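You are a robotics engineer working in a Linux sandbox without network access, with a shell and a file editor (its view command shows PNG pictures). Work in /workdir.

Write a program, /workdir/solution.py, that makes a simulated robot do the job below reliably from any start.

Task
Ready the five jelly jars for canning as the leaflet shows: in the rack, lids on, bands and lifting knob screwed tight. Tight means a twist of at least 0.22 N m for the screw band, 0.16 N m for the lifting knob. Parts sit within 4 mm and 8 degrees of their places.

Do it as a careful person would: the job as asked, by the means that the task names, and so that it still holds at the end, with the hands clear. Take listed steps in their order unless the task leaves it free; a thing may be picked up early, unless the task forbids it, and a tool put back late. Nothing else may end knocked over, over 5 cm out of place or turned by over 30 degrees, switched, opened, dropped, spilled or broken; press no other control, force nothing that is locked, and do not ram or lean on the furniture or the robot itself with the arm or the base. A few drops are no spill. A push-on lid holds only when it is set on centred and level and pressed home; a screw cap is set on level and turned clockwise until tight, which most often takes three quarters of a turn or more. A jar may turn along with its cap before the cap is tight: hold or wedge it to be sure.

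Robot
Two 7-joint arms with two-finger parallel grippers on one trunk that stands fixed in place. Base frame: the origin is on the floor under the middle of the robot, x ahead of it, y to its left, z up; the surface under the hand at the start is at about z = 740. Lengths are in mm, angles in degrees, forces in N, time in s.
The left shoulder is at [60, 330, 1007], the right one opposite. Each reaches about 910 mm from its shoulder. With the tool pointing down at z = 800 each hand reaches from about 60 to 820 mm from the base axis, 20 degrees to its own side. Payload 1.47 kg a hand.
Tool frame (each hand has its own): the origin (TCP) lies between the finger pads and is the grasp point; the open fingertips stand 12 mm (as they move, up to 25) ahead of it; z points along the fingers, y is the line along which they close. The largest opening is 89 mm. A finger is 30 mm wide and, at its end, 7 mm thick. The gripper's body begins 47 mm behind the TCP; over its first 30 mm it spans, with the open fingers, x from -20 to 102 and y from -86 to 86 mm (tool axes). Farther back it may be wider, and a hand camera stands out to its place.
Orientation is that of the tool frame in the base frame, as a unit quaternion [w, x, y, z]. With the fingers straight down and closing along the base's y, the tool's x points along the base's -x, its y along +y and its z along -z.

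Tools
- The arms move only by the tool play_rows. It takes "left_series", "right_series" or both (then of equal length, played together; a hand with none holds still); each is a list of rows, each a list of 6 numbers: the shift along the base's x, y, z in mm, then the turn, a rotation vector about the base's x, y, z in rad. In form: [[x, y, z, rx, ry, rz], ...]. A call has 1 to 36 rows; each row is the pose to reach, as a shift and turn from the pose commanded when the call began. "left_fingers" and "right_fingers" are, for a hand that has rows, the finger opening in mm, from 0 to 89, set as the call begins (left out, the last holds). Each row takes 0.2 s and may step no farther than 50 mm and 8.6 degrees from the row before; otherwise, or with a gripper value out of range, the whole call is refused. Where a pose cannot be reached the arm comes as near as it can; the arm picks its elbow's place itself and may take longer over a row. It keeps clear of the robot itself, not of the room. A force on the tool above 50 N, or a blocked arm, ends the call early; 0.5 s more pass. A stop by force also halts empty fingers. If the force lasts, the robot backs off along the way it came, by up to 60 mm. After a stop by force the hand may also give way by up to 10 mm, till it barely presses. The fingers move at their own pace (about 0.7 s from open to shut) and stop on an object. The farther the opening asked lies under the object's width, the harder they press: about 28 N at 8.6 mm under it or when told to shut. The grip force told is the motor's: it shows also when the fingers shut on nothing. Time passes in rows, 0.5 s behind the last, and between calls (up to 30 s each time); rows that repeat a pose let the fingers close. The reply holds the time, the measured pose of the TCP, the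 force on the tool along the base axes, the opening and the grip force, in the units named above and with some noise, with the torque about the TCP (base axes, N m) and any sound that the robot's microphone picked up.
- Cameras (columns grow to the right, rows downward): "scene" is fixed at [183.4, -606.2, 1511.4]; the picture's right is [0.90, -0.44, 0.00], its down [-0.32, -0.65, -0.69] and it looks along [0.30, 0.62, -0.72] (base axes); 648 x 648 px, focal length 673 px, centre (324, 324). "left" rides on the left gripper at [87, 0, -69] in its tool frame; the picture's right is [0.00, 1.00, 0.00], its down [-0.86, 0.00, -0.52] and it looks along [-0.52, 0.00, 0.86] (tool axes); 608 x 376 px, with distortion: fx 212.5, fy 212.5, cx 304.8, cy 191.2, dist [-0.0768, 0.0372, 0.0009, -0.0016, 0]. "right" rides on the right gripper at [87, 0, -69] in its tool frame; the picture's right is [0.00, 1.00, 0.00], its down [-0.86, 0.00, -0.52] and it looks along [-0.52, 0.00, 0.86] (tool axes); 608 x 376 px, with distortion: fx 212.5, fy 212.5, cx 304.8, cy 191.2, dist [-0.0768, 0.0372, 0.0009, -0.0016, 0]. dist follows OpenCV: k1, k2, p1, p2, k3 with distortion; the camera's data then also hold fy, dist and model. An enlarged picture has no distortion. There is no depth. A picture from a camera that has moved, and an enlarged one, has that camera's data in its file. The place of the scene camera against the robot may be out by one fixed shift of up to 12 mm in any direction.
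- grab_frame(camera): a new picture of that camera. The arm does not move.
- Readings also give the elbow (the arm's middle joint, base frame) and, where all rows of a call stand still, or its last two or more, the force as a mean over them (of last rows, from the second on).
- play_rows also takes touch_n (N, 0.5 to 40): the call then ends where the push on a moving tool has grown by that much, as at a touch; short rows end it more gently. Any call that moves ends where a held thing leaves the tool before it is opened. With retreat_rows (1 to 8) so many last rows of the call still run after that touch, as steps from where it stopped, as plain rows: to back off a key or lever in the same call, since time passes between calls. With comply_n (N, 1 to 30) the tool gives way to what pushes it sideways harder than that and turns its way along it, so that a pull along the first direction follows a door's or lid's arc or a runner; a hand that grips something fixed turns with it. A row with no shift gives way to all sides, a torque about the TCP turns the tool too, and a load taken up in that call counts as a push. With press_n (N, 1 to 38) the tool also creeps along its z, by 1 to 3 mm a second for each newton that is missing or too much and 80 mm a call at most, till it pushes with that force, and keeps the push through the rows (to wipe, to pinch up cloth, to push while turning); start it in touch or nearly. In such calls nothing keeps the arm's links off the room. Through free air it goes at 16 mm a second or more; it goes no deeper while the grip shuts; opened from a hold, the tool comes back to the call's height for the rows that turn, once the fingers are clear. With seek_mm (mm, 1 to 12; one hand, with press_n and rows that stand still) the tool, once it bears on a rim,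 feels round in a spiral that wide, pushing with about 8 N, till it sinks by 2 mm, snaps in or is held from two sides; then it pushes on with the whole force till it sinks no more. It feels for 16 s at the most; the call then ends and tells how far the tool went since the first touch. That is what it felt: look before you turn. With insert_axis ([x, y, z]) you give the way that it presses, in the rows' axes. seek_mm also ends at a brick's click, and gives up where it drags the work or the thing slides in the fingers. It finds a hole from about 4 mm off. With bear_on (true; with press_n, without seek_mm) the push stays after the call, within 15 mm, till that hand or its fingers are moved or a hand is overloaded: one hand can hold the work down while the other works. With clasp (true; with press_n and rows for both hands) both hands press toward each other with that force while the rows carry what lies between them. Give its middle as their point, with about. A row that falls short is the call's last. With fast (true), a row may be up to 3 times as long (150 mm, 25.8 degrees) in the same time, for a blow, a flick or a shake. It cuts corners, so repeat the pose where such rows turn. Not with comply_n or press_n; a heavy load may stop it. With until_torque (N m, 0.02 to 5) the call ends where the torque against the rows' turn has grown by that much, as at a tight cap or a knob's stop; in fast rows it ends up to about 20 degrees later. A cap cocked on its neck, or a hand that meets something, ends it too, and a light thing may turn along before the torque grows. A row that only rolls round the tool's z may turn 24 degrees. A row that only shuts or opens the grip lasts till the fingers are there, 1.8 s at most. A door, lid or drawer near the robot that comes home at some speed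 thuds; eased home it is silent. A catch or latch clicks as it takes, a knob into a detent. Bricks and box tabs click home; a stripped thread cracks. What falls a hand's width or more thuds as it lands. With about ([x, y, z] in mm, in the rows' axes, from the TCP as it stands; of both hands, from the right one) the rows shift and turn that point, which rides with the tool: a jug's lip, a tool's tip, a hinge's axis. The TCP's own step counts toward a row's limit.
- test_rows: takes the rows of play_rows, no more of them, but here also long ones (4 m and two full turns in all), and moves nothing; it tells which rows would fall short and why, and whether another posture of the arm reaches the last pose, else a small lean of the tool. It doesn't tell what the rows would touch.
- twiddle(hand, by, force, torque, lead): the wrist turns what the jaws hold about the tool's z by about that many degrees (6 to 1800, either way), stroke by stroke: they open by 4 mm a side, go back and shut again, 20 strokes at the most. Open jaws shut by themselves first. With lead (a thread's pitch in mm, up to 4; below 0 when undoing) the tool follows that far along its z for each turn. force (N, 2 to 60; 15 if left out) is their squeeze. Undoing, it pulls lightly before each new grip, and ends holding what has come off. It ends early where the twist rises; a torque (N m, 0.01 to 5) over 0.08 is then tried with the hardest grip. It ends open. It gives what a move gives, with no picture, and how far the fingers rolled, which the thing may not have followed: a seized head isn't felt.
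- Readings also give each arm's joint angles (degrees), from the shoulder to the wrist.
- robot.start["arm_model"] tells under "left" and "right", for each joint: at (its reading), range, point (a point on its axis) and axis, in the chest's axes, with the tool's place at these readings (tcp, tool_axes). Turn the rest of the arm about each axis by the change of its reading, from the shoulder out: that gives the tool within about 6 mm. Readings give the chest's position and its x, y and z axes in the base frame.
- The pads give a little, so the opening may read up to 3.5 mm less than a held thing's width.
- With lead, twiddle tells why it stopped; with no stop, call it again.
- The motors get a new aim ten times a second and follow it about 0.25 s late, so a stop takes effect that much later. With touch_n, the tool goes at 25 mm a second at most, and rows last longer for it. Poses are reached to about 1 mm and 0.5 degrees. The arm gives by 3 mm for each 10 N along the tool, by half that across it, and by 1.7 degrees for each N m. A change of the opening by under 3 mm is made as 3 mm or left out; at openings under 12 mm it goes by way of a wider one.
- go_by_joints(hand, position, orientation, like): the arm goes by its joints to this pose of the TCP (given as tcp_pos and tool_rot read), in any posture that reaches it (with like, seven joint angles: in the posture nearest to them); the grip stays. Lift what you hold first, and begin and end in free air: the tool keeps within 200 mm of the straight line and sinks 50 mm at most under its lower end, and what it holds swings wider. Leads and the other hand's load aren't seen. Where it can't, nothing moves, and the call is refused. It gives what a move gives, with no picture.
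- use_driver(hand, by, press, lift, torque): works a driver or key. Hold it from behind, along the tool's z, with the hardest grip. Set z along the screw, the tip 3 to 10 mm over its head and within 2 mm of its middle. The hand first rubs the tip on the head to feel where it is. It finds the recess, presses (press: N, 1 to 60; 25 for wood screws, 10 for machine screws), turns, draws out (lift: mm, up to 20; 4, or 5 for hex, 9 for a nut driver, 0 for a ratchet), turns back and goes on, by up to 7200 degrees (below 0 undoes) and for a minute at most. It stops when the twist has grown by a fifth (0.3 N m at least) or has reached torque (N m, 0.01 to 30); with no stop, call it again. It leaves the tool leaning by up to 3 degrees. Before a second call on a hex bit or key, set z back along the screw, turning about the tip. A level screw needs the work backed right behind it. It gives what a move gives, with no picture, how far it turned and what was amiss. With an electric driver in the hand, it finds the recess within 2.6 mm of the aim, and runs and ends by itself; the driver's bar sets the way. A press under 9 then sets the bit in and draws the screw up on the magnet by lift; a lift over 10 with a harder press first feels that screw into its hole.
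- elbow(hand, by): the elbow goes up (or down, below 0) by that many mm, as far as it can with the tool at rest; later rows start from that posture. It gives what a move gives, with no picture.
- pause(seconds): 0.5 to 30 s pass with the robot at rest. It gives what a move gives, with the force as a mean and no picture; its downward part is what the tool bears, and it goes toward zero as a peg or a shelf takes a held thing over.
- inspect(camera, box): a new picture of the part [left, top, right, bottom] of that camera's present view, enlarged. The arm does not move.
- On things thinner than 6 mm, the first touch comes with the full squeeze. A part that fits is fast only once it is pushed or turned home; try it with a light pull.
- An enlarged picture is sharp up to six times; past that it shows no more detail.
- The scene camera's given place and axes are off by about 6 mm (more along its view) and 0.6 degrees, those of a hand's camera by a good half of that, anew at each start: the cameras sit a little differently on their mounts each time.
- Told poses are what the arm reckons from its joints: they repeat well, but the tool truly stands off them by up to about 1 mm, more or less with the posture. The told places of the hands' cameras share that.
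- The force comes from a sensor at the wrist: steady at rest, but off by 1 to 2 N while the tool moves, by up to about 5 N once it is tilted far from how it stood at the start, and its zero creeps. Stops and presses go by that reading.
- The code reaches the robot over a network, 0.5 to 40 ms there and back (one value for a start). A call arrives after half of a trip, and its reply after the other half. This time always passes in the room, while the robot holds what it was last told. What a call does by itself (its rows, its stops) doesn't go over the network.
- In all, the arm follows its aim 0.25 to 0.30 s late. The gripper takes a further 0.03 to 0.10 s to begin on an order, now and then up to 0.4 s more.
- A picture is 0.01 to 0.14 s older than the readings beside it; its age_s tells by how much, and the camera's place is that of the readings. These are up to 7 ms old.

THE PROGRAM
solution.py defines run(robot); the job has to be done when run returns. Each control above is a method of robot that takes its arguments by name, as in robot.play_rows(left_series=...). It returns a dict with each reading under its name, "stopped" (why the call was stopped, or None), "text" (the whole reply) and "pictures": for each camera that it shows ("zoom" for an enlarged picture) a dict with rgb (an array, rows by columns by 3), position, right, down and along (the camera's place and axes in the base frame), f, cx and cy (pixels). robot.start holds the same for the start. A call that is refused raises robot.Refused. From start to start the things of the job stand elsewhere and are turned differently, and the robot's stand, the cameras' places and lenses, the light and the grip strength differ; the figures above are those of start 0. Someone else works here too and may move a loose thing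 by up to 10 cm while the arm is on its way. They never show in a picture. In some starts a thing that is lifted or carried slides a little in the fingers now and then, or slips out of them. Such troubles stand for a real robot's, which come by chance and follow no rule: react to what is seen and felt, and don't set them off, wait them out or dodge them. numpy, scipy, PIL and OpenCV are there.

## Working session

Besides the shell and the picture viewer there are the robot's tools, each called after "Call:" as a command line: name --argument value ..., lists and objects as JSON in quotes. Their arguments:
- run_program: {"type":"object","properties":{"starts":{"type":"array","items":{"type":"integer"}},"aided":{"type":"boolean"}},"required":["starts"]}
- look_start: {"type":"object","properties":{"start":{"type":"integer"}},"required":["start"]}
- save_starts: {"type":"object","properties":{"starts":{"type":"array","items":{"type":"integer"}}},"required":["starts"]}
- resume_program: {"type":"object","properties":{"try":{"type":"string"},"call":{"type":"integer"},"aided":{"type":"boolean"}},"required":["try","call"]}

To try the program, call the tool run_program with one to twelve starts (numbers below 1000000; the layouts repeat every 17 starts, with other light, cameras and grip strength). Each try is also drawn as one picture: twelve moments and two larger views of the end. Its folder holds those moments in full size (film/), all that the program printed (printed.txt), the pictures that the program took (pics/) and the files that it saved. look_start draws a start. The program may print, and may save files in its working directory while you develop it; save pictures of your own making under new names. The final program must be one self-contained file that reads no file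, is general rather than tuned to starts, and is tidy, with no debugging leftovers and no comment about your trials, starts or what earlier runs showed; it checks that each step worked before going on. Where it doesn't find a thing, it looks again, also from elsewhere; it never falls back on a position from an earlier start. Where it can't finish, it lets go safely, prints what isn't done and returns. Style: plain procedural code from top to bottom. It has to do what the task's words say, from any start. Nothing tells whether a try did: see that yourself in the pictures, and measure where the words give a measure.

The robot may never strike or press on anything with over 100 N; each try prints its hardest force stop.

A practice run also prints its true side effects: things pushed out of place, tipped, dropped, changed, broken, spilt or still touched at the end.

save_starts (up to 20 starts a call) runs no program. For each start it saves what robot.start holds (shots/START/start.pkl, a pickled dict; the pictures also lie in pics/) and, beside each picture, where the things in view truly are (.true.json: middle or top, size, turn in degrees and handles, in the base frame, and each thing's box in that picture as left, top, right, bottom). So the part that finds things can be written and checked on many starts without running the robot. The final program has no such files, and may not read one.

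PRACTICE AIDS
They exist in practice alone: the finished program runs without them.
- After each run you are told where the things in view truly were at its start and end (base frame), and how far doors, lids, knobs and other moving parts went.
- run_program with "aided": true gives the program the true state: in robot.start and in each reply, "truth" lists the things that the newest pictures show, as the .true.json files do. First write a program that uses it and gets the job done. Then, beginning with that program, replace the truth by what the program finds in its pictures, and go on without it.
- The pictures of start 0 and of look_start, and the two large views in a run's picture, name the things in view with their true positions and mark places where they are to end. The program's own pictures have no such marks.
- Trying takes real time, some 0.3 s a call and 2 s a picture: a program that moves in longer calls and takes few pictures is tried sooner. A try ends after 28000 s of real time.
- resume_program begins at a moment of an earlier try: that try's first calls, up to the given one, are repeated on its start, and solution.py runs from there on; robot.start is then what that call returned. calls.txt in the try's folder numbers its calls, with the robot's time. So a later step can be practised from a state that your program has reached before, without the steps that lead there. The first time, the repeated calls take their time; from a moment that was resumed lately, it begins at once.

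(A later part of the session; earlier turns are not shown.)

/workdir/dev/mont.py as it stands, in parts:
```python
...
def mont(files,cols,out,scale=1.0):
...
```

```bash
cd /workdir; cat > solution.py <<'E'
import numpy as np, pickle
from scipy.spatial.transform import Rotation as Rot
S={}; LOG=[]
SIDE={'left':1,'right':-1}
DOWN=np.diag([-1.,1,-1])
N=np.array([[0,1,0],[-.856,0,-.5169],[-.5169,0,.856]]).T
def note(r):
    S.update(r); return r
def pose(h):
    w,x,y,z=S[h+'_tool_rot']
    return np.array(S[h+'_tcp_pos'],float), Rot.from_quat([x,y,z,w]).as_matrix()
def rz(d): return Rot.from_euler('z',d,degrees=True).as_matrix()
def ori(yaw,lean=0): return rz(yaw)@Rot.from_euler('y',lean,degrees=True).as_matrix()@DOWN
def heading(R): return np.degrees(np.arctan2(-R[0,1],R[1,1]))
def outward(h,p): return 180+np.degrees(np.arctan2(p[1]-330*SIDE[h],p[0]-60))
def near(a,b): return (a-b+180)%360-180+b
def reach(h,p,R):
    d=p-247*R[:,2]-[60,330*SIDE[h],1007]; a=d@R[:,2]
    return np.hypot(a,np.linalg.norm(d-a*R[:,2])-76)
def move(robot,goals,fingers=None,speed=45,hold=1):
    plans={}; n=1
    for h,(p,R) in goals.items():
        p0,R0=pose(h); y0=near(heading(R0),outward(h,p0)+SIDE[h]*S[h+'_joint angles'][6]); y1=near(heading(R),outward(h,p))
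        B0=rz(-y0)@R0; w=Rot.from_matrix(rz(-y1)@R@B0.T).as_rotvec()
        plans[h]=(np.array(p)-p0,y0,y1,B0,w,R0)
        n=max(n,np.linalg.norm(p-p0)/speed,(abs(y1-y0)+np.degrees(np.linalg.norm(w)))/8)
    n=int(np.ceil(n)); rows={}
    for h,(d,y0,y1,B0,w,R0) in plans.items():
        rows[h]=[np.r_[d*s,Rot.from_matrix(rz(y0+(y1-y0)*s)@Rot.from_rotvec(w*s).as_matrix()@B0@R0.T).as_rotvec()] for s in list(np.arange(1,n+1)/n)+[1]*hold]
    done=0; base={h:np.zeros(6) for h in rows}
    while done<n+hold:
        k=min(n+hold,done+20) if n+hold-done>22 else n+hold
        a={}
        for h in rows:
            b=base[h]; Q=Rot.from_rotvec(b[3:]).inv()
            a[h+'_series']=[[*map(float,r[:3]-b[:3]),*map(float,(Rot.from_rotvec(r[3:])*Q).as_rotvec())] for r in rows[h][done:k]]
            if fingers is not None: a[h+'_fingers']=fingers
            base[h]=rows[h][k-1]
        r=note(robot.play_rows(**a)); done=k
        if 'out of reach' in r['text'] or r['stopped']: print('SHORT',[l for l in r['text'].split('\n') if 'reach' in l],r['stopped'])
def look(robot,h,tag,P=None,half=0):
    p,R=pose(h); box=[0,0,608,376]
    if P is not None:
        d=(np.array(P)-p-R@[87,0,-69])@(R@N); u=304+212*d[0]/d[2]; v=190+212*d[1]/d[2]; s=min(187,212*half/d[2])
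        u=np.clip(u,1.62*s,608-1.62*s); v=np.clip(v,s,376-s)
        box=[int(u-1.62*s),int(v-s),int(u+1.62*s),int(v+s)]
    r=robot.inspect(camera=h,box=box)
    LOG.append(dict(tag=tag,hand=h,cam=r['pictures']['zoom'],p=p,R=R,truth=r.get('truth',[]),P=P,q=S[h+'_joint angles']))
    return r
def view(P,yaw,lean,dist):
    R=ori(yaw,lean); return np.array(P)-dist*R@N[:,2]-R@[87,0,-69],R
def park(h): return np.array([330,520*SIDE[h],1000.]),ori(180+20*SIDE[h],0)
def run(robot):
    note(robot.start); T={}
    for x,y in ((400,460),(620,460),(620,170),(400,170)):
        move(robot,{h:(np.array([x,y*SIDE[h],975.]),ori(180,25)) for h in SIDE},fingers=89,hold=2)
        for h in SIDE:
            for t in look(robot,h,'survey').get('truth',[]): T[t['name'],tuple(t['centre'])]=t
    T=list(T.values()); C=np.r_[[t for t in T if 'rack' in t['name']][0]['centre'][:2],746.]
    move(robot,{h:park(h) for h in SIDE})
    for h in SIDE:
        for turn,lean in ((0,30),(-60,10),(-130,0),(60,10),(130,0)):
            p,R=view(C,outward(h,C)+turn,lean,270)
            while reach(h,p,R)>632: p=p+10*rz(outward(h,p))[:,0]
            move(robot,{h:(p,R)},hold=2); look(robot,h,'rack',C,135)
        mine=[t for t in T if 'rack' not in t['name'] and (t['centre'][1]>C[1])==(h=='left')]
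        seen=set()
        for t in sorted(mine,key=lambda t:-t['tilt']):
            if t['tilt']<3 and t['name'] in seen: continue
            if t['tilt']<3: seen.add(t['name'])
            top=np.r_[t['centre'][:2],t['foot_top_z'][1]]; yaw=outward(h,top)
            lean=next((L for L in (0,10,20,30) if reach(h,top+[0,0,100],ori(yaw,L))<635),30)
            move(robot,{h:(np.r_[pose(h)[0][:2],max(930,pose(h)[0][2])],pose(h)[1])},hold=0)
            R=ori(yaw,max(lean,20)); p=np.r_[top[:2],930]-R@[87,0,-69]*[1,1,0]
            if reach(h,p,R)>640: continue
            move(robot,{h:(p,R)},hold=2); look(robot,h,'over',top,110)
            move(robot,{h:(top+[0,0,75],ori(yaw,lean))},hold=2); look(robot,h,'hover',top,55)
        move(robot,{h:(np.r_[pose(h)[0][:2],960],pose(h)[1])},hold=0); move(robot,{h:park(h)})
    pickle.dump((LOG,T),open('log.pkl','wb'))
E
```

```text
(no output)
```

Call:
run_program --starts '[18,24,25]' --aided true

```text
start 18: the program ran to its end; ended at 93 s after 75 calls; force stops 0; side effects: none; picture: runs/022_start18/film.png
truly, at the start (base frame, mm): canner rack middle [697.0, 36.0, 799.0], turned -89.0 degrees; plum jelly jar middle [680.0, 398.0, 783.0], turned -90.0 degrees; flat jar lid middle [695.0, -130.0, 763.0], turned -90.0 degrees; plum jelly jar middle [680.0, 310.0, 783.0], turned -90.0 degrees; flat jar lid middle [695.0, -217.0, 763.0], turned -90.0 degrees; plum jelly jar middle [744.0, 207.0, 783.0], turned 91.0 degrees; flat jar lid middle [696.0, -305.0, 763.0], turned -90.0 degrees; plum jelly jar middle [858.0, 196.0, 776.0], turned 23.0 degrees; flat jar lid middle [783.0, -129.0, 763.0], turned -90.0 degrees; plum jelly jar middle [537.0, 391.0, 780.0], turned -127.0 degrees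; flat jar lid middle [783.0, -217.0, 763.0], turned -90.0 degrees; screw band middle [606.0, -155.0, 755.0], turned -89.0 degrees; screw band middle [549.0, -237.0, 752.0], turned -154.0 degrees; screw band middle [591.0, -401.0, 748.0], turned 10.0 degrees; screw band middle [661.0, 523.0, 748.0], turned -32.0 degrees; screw band middle [528.0, 204.0, 752.0], turned 163.0 degrees
truly, at the end (base frame, mm): canner rack middle [697.0, 36.0, 799.0], turned -89.0 degrees; plum jelly jar middle [680.0, 398.0, 783.0], turned -90.0 degrees; flat jar lid middle [695.0, -130.0, 763.0], turned -90.0 degrees; plum jelly jar middle [680.0, 310.0, 783.0], turned -90.0 degrees; flat jar lid middle [695.0, -217.0, 763.0], turned -90.0 degrees; plum jelly jar middle [744.0, 207.0, 783.0], turned 91.0 degrees; flat jar lid middle [696.0, -305.0, 763.0], turned -90.0 degrees; plum jelly jar middle [858.0, 196.0, 776.0], turned 23.0 degrees; flat jar lid middle [783.0, -129.0, 763.0], turned -90.0 degrees; plum jelly jar middle [537.0, 391.0, 780.0], turned -127.0 degrees; flat jar lid middle [783.0, -217.0, 763.0], turned -90.0 degrees; screw band middle [606.0, -155.0, 755.0], turned -89.0 degrees; screw band middle [549.0, -237.0, 752.0], turned -154.0 degrees; screw band middle [591.0, -401.0, 748.0], turned 10.0 degrees; screw band middle [661.0, 523.0, 748.0], turned -32.0 degrees; screw band middle [528.0, 204.0, 752.0], turned 163.0 degrees
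SHORT ['left hand out of reach, approached as far as the arm can: row 2 (row 2: joint 1 at its end (1 is at the shoulder); short by 3.0 mm and 5.0 degrees)'] None
SHORT ['left hand out of reach, approached as far as the arm can: row 17 (row 17: joint 1 at its end (1 is at the shoulder); short by 2.0 mm and 7.0 degrees)'] None
SHORT ['left hand out of reach, approached as far as the arm can: row 1 (row 1: joint 1 at its end (1 is at the shoulder); short by 1.0 mm and 3.0 degrees)'] None
SHORT ['left hand out of reach, approached as far as the arm can: row 1 (row 1: joint 1 at its end (1 is at the shoulder); short by 8.0 mm and 0.0 degrees)'] None

start 24: the program ran to its end; ended at 92 s after 66 calls; force stops 0; side effects: none; picture: runs/022_start24/film.png
truly, at the start (base frame, mm): canner rack middle [696.0, 47.0, 799.0], turned -93.0 degrees; plum jelly jar middle [701.0, 406.0, 783.0], turned -95.0 degrees; flat jar lid middle [704.0, -145.0, 763.0], turned -92.0 degrees; plum jelly jar middle [693.0, 318.0, 783.0], turned -95.0 degrees; flat jar lid middle [701.0, -233.0, 763.0], turned -92.0 degrees; plum jelly jar middle [678.0, 244.0, 783.0], turned 162.0 degrees; flat jar lid middle [698.0, -321.0, 763.0], turned -92.0 degrees; plum jelly jar middle [778.0, 260.0, 783.0], turned 160.0 degrees; flat jar lid middle [792.0, -148.0, 763.0], turned -92.0 degrees; plum jelly jar middle [534.0, 130.0, 776.0], turned -168.0 degrees; flat jar lid middle [789.0, -236.0, 763.0], turned -92.0 degrees; screw band middle [628.0, -120.0, 755.0], turned 25.0 degrees; screw band middle [613.0, -231.0, 755.0], turned 88.0 degrees; screw band middle [578.0, -329.0, 755.0], turned -156.0 degrees; screw band middle [801.0, 442.0, 754.0], turned -33.0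 degrees; screw band middle [616.0, 337.0, 755.0], turned 17.0 degrees
truly, at the end (base frame, mm): canner rack middle [696.0, 47.0, 799.0], turned -93.0 degrees; plum jelly jar middle [701.0, 406.0, 783.0], turned -95.0 degrees; flat jar lid middle [704.0, -145.0, 763.0], turned -92.0 degrees; plum jelly jar middle [693.0, 318.0, 783.0], turned -95.0 degrees; flat jar lid middle [701.0, -233.0, 763.0], turned -92.0 degrees; plum jelly jar middle [678.0, 244.0, 783.0], turned 162.0 degrees; flat jar lid middle [698.0, -321.0, 763.0], turned -92.0 degrees; plum jelly jar middle [778.0, 260.0, 783.0], turned 160.0 degrees; flat jar lid middle [792.0, -148.0, 763.0], turned -92.0 degrees; plum jelly jar middle [534.0, 130.0, 776.0], turned -168.0 degrees; flat jar lid middle [789.0, -236.0, 763.0], turned -92.0 degrees; screw band middle [628.0, -120.0, 755.0], turned 25.0 degrees; screw band middle [613.0, -231.0, 755.0], turned 88.0 degrees; screw band middle [578.0, -329.0, 755.0], turned -156.0 degrees; screw band middle [801.0, 442.0, 754.0], turned -33.0 degrees; screw band middle [616.0, 337.0, 755.0], turned 17.0 degrees

start 25: the program ran to its end; ended at 100 s after 71 calls; force stops 0; side effects: none; picture: runs/022_start25/film.png
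truly, at the start (base frame, mm): canner rack middle [660.0, 40.0, 799.0], turned -90.0 degrees; plum jelly jar middle [630.0, 398.0, 783.0], turned -90.0 degrees; flat jar lid middle [641.0, -172.0, 763.0], turned -90.0 degrees; plum jelly jar middle [630.0, 310.0, 783.0], turned -90.0 degrees; flat jar lid middle [642.0, -260.0, 763.0], turned -90.0 degrees; plum jelly jar middle [770.0, 353.0, 781.0], turned 125.0 degrees; flat jar lid middle [642.0, -348.0, 763.0], turned -90.0 degrees; plum jelly jar middle [652.0, 521.0, 776.0], turned -26.0 degrees; flat jar lid middle [729.0, -172.0, 763.0], turned -90.0 degrees; plum jelly jar middle [674.0, 210.0, 783.0], turned -34.0 degrees; flat jar lid middle [730.0, -260.0, 763.0], turned -90.0 degrees; screw band middle [553.0, -173.0, 755.0], turned 90.0 degrees; screw band middle [534.0, -258.0, 755.0], turned 8.0 degrees; screw band middle [496.0, -63.0, 748.0], turned 10.0 degrees; screw band middle [499.0, 130.0, 748.0], turned -165.0 degrees; screw band middle [491.0, 224.0, 753.0], turned 125.0 degrees
truly, at the end (base frame, mm): canner rack middle [690.0, -6.0, 800.0], turned -90.0 degrees; plum jelly jar middle [630.0, 398.0, 783.0], turned -90.0 degrees; flat jar lid middle [641.0, -172.0, 763.0], turned -90.0 degrees; plum jelly jar middle [630.0, 310.0, 783.0], turned -90.0 degrees; flat jar lid middle [642.0, -260.0, 763.0], turned -90.0 degrees; plum jelly jar middle [770.0, 353.0, 781.0], turned 125.0 degrees; flat jar lid middle [642.0, -348.0, 763.0], turned -90.0 degrees; plum jelly jar middle [652.0, 521.0, 776.0], turned -26.0 degrees; flat jar lid middle [729.0, -172.0, 763.0], turned -90.0 degrees; plum jelly jar middle [674.0, 210.0, 783.0], turned -34.0 degrees; flat jar lid middle [730.0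, -260.0, 763.0], turned -90.0 degrees; screw band middle [553.0, -173.0, 755.0], turned 90.0 degrees; screw band middle [534.0, -258.0, 755.0], turned 8.0 degrees; screw band middle [496.0, -63.0, 748.0], turned 10.0 degrees; screw band middle [499.0, 130.0, 748.0], turned -165.0 degrees; screw band middle [491.0, 224.0, 753.0], turned 125.0 degrees
```

```bash
cd /workdir; ls runs | tail -4; cat runs/02[2-4]*/printed.txt
```

```text
021_start4
022_start18
022_start24
022_start25
SHORT ['left hand out of reach, approached as far as the arm can: row 2 (row 2: joint 1 at its end (1 is at the shoulder); short by 3.0 mm and 5.0 degrees)'] None
SHORT ['left hand out of reach, approached as far as the arm can: row 17 (row 17: joint 1 at its end (1 is at the shoulder); short by 2.0 mm and 7.0 degrees)'] None
SHORT ['left hand out of reach, approached as far as the arm can: row 1 (row 1: joint 1 at its end (1 is at the shoulder); short by 1.0 mm and 3.0 degrees)'] None
SHORT ['left hand out of reach, approached as far as the arm can: row 1 (row 1: joint 1 at its end (1 is at the shoulder); short by 8.0 mm and 0.0 degrees)'] None
```

```bash
cd /workdir; python3 - <<'E'
import pickle,sys,cv2,numpy as np
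sys.path.insert(0,'dev'); from mont import mont
for s in (18,25):
    L,T=pickle.load(open(f'runs/022_start{s}/log.pkl','rb'))
    for l in L:
        rk=[t['centre'] for t in l['truth'] if 'rack' in t['name']]
        print(l['tag'],l['hand'][0],l['p'].round(),np.round(l['q']).astype(int),rk[:1] if s==25 else '')
L,T=pickle.load(open(f'runs/022_start25/log.pkl','rb'))
mont([l['cam']['rgb'][...,::-1] for l in L[:13]],3,'tmp/m.png',.8)
E
```

```text
survey l [400. 460. 975.] [ 11 -46 -35 156 -24  41  -6] 
survey r [ 400. -460.  975.] [-12 -39 -13 157   3  38 -26] 
survey l [621. 460. 975.] [ 38   8 -53 118  22  34 -30] 
survey r [ 620. -460.  975.] [ -3   5 -12 119  13  32 -24] 
survey l [619. 170. 975.] [ 61   8 -45 117  -2  33  19] 
survey r [ 620. -170.  975.] [ 16   6   2 117 -14  34  28] 
survey l [401. 170. 975.] [ 59 -37 -26 152 -42  48  60] 
survey r [ 400. -171.  975.] [ 22 -34   8 154 -12  39  38] 
rack l [665.  50. 912.] [ 158  -38 -126  102  -56   32   36] 
rack l [690.  17. 915.] [ 175  -69 -104   52  -59   85  -40] 
rack l [685.  18. 914.] [175 -74 -93  50 -69  91 -46] 
rack l [706.  53. 916.] [175 -75 -89  54 -88  97  77] 
rack l [704.  55. 914.] [176 -75 -89  53 -88  98  81] 
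over l [479. 383. 931.] [ 85 -91 -64 142 -86  95  54] 
hover l [537. 391. 899.] [104 -84 -73 114 -77 103  48] 
over l [472. 219. 931.] [106 -87 -66 141 -85  91  54] 
hover l [528. 204. 839.] [125 -84 -81 117 -81  95  47] 
over l [623. 392. 930.] [106 -84 -73 114 -92  89  47] 
hover l [680. 398. 894.] [129 -80 -81  77 -82 101  34] 
over l [606. 505. 930.] [ 96 -84 -73 112 -93  90  46] 
hover l [661. 523. 830.] [117 -86 -84  79 -88  97  34] 
rack r [666.  18. 912.] [33 30 -4 98  4 23 -3] 
rack r [682.   5. 915.] [ 41  52 -20  53   7  72  57] 
rack r [670. -25. 909.] [ 40  51 -26  55  21  78 118] 
rack r [663.  39. 914.] [ 25  50   8  53   2  72 -61] 
rack r [631.  43. 909.] [  25   50   16   55  -13   77 -122] 
over r [ 492. -248.  930.] [  4 -15   7 146   4  29  -3] 
hover r [ 549. -238.  839.] [  3  15   8 120  -3  45   2] 
over r [ 640. -147.  931.] [  7  16  11 110  -6  34   4] 
hover r [ 695. -131.  841.] [13 47  7 70 -6 64  3] 
over r [ 550. -173.  930.] [  9  -1   9 131   0  30   0] 
hover r [ 606. -155.  837.] [ 10  28   8 102  -4  50   3] 
survey l [400. 460. 975.] [-15 -38 -10 157   6  38 -29] [[660.0, 40.0, 799.0]]
survey r [ 400. -460.  975.] [  6 -44 -32 157 -19  40 -10] [[660.0, 40.0, 799.0]]
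survey l [620. 460. 975.] [ -8   5  -7 119  12  32 -23] [[660.0, 40.0, 799.0]]
survey r [ 620. -460.  975.] [ 29   7 -44 118  19  34 -28] [[660.0, 40.0, 799.0]]
survey l [620. 170. 975.] [ 12   6   6 117 -15  34  28] [[660.0, 40.0, 799.0]]
survey r [ 619. -170.  975.] [ 47   7 -30 117  -7  33  23] [[660.0, 40.0, 799.0]]
survey l [400. 170. 975.] [ 19 -35  11 155  -9  38  36] [[660.0, 40.0, 799.0]]
survey r [ 400. -170.  974.] [ 50 -35 -18 153 -35  45  55] [[660.0, 40.0, 799.0]]
rack l [628.  54. 913.] [ 27  18  -1 115   0  16   0] [[690.0, -6.0, 800.0]]
rack l [661.  17. 915.] [ 16  42  14  68   0  66 -59] [[690.0, -6.0, 800.0]]
rack l [613.  18. 908.] [  13   38   24   77  -15   69 -118] [[690.0, -6.0, 800.0]]
rack l [679.  53. 915.] [ 35  42 -13  68   0  66  60] [[690.0, -6.0, 800.0]]
rack l [647.  91. 908.] [ 39  38 -25  77  16  69 118] [[690.0, -6.0, 800.0]]
over l [713. 351. 931.] [  7  24 -10  99   7  38  -4] [[690.0, -6.0, 800.0]]
hover l [770. 353. 900.] [ 4 46 -9 65  8 60 -4] [[690.0, -6.0, 800.0]]
over l [434. 238. 929.] [ 17 -27  -4 156  -3  31   2] [[690.0, -6.0, 800.0]]
hover l [492. 224. 843.] [ 18   6  -4 132   0  42   0] [[690.0, -6.0, 800.0]]
over l [573. 391. 931.] [  7   0 -14 131   0  30   0] [[690.0, -6.0, 800.0]]
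hover l [630. 397. 894.] [  4  24 -13  98   6  59  -4] [[690.0, -6.0, 800.0]]
over l [446. 154. 930.] [ 22 -18   3 149   1  29  -1] [[690.0, -6.0, 800.0]]
hover l [499. 130. 831.] [ 21  14   3 124  -1  42   1] [[690.0, -6.0, 800.0]]
rack r [630.  21. 913.] [ 62  29 -33 104  33  23 -23] [[690.0, -6.0, 800.0]]
rack r [672.  23. 915.] [ 53  57 -45  52  30  75  48] [[690.0, -6.0, 800.0]]
rack r [652. -11. 908.] [ 54  56 -52  58  42  82 110] [[690.0, -6.0, 800.0]]
rack r [651.  58. 916.] [ 41  52 -21  52  26  75 -70] [[690.0, -6.0, 800.0]]
rack r [610.  56. 907.] [  43   46  -15   60   11   74 -132] [[690.0, -6.0, 800.0]]
over r [ 585. -188.  930.] [ 57   6 -42 125   8  31  -5] [[690.0, -6.0, 800.0]]
hover r [ 641. -171.  841.] [ 44  39 -36  92  25  58 -15] [[690.0, -6.0, 800.0]]
over r [ 498. -190.  931.] [ 60 -15 -42 142 -19  30  14] [[690.0, -6.0, 800.0]]
hover r [ 553. -173.  836.] [ 57  25 -43 115  22  48 -15] [[690.0, -6.0, 800.0]]
```

View /workdir/tmp/m.png

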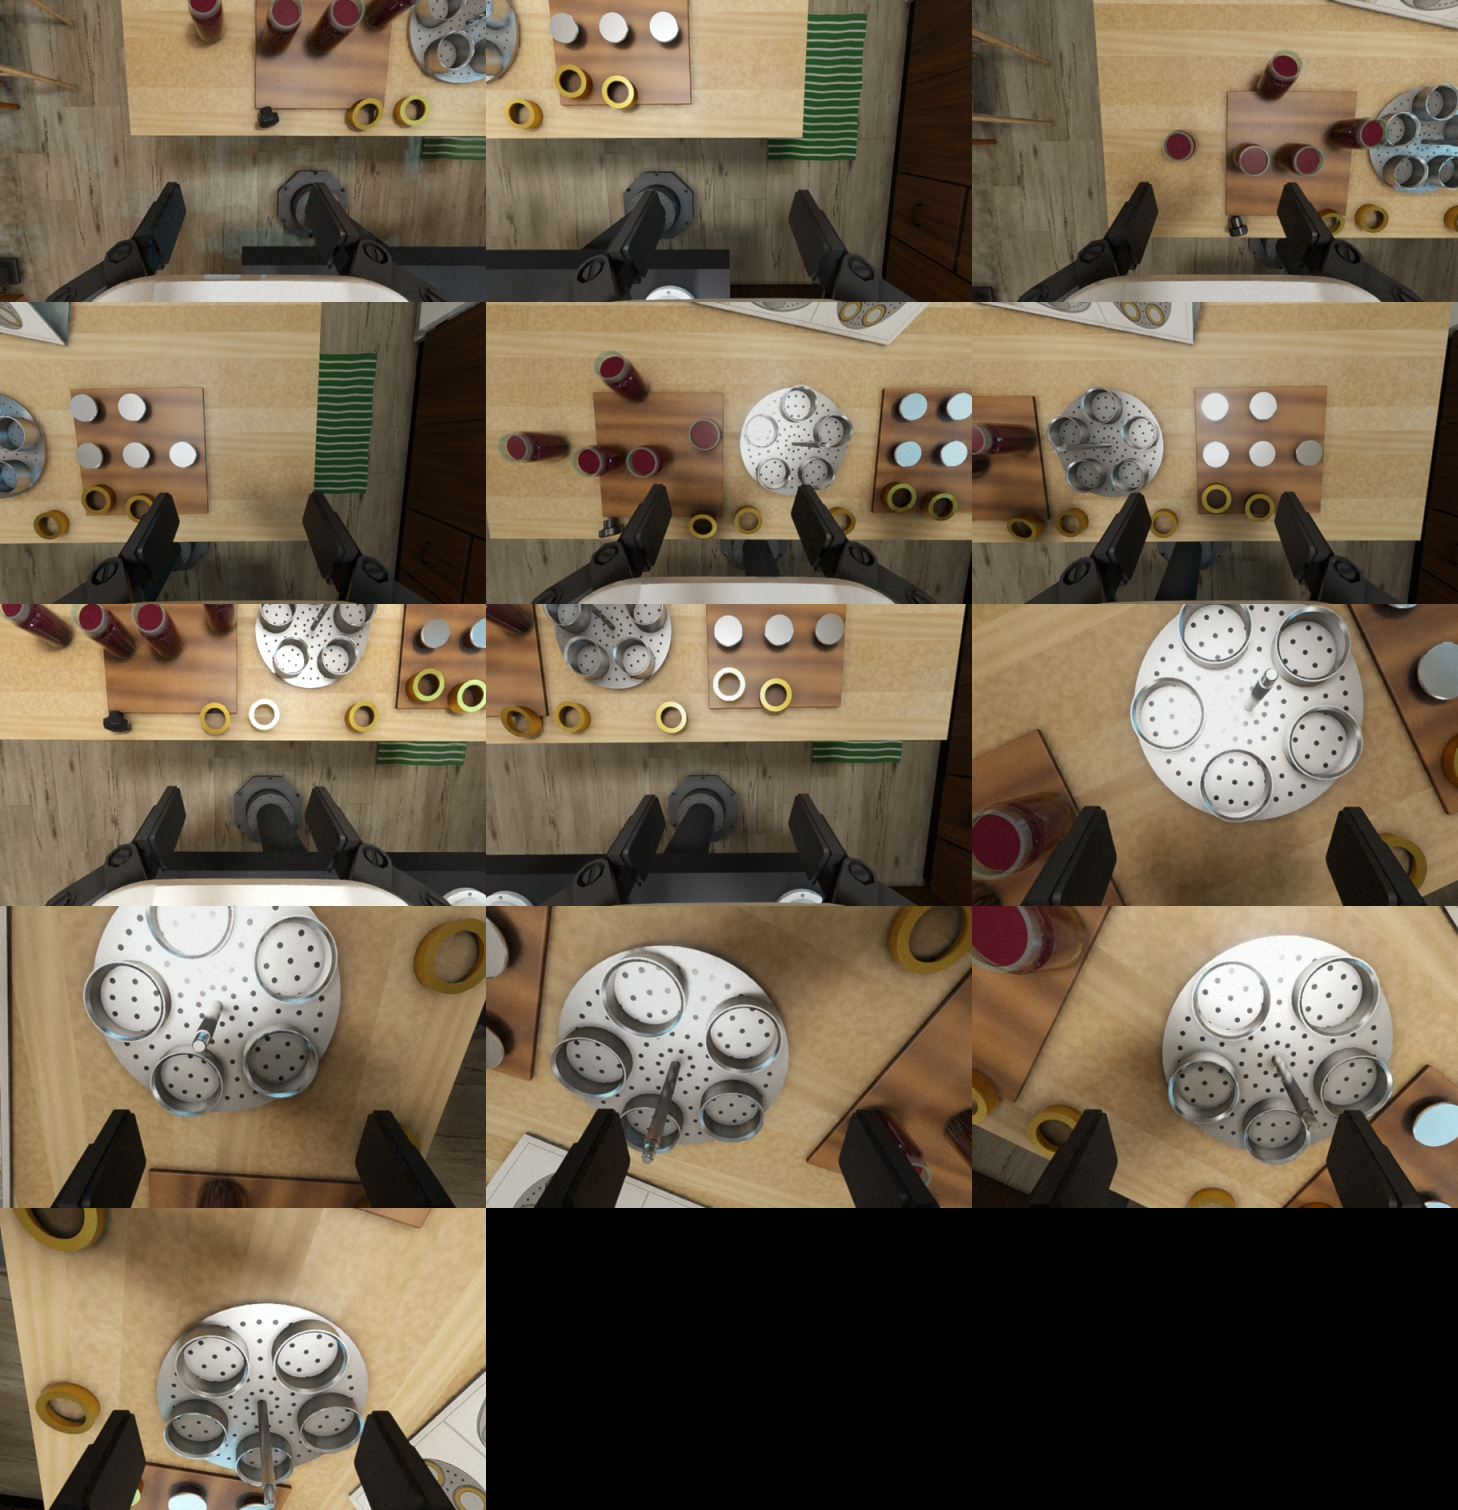

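```bash
cd /workdir; python3 - <<'E'
s=open('solution.py').read()
s=s.replace('''    for x,y in ((400,460),(620,460),(620,170),(400,170)):
        move(robot,{h:(np.array([x,y*SIDE[h],975.]),ori(180,25)) for h in SIDE},fingers=89,hold=2)
''','''    for h in SIDE:
        x,y,z,w=Rot.from_matrix(ori(180,12)).as_quat()
        note(robot.go_by_joints(hand=h,position=[400,460*SIDE[h],985],orientation=[w,x,y,z],like=[-20,-25,0,145,0,45,-20]))
    for x,y,lean in ((400,460,12),(520,460,22),(650,460,28),(650,170,28),(520,170,22),(400,170,12)):
        move(robot,{h:(np.array([x,y*SIDE[h],985.]),ori(180,lean)) for h in SIDE},fingers=89,hold=2)
''')
open('solution.py','w').write(s)
E
cp solution.py dev/collect1.py
```

```text
(no output)
```

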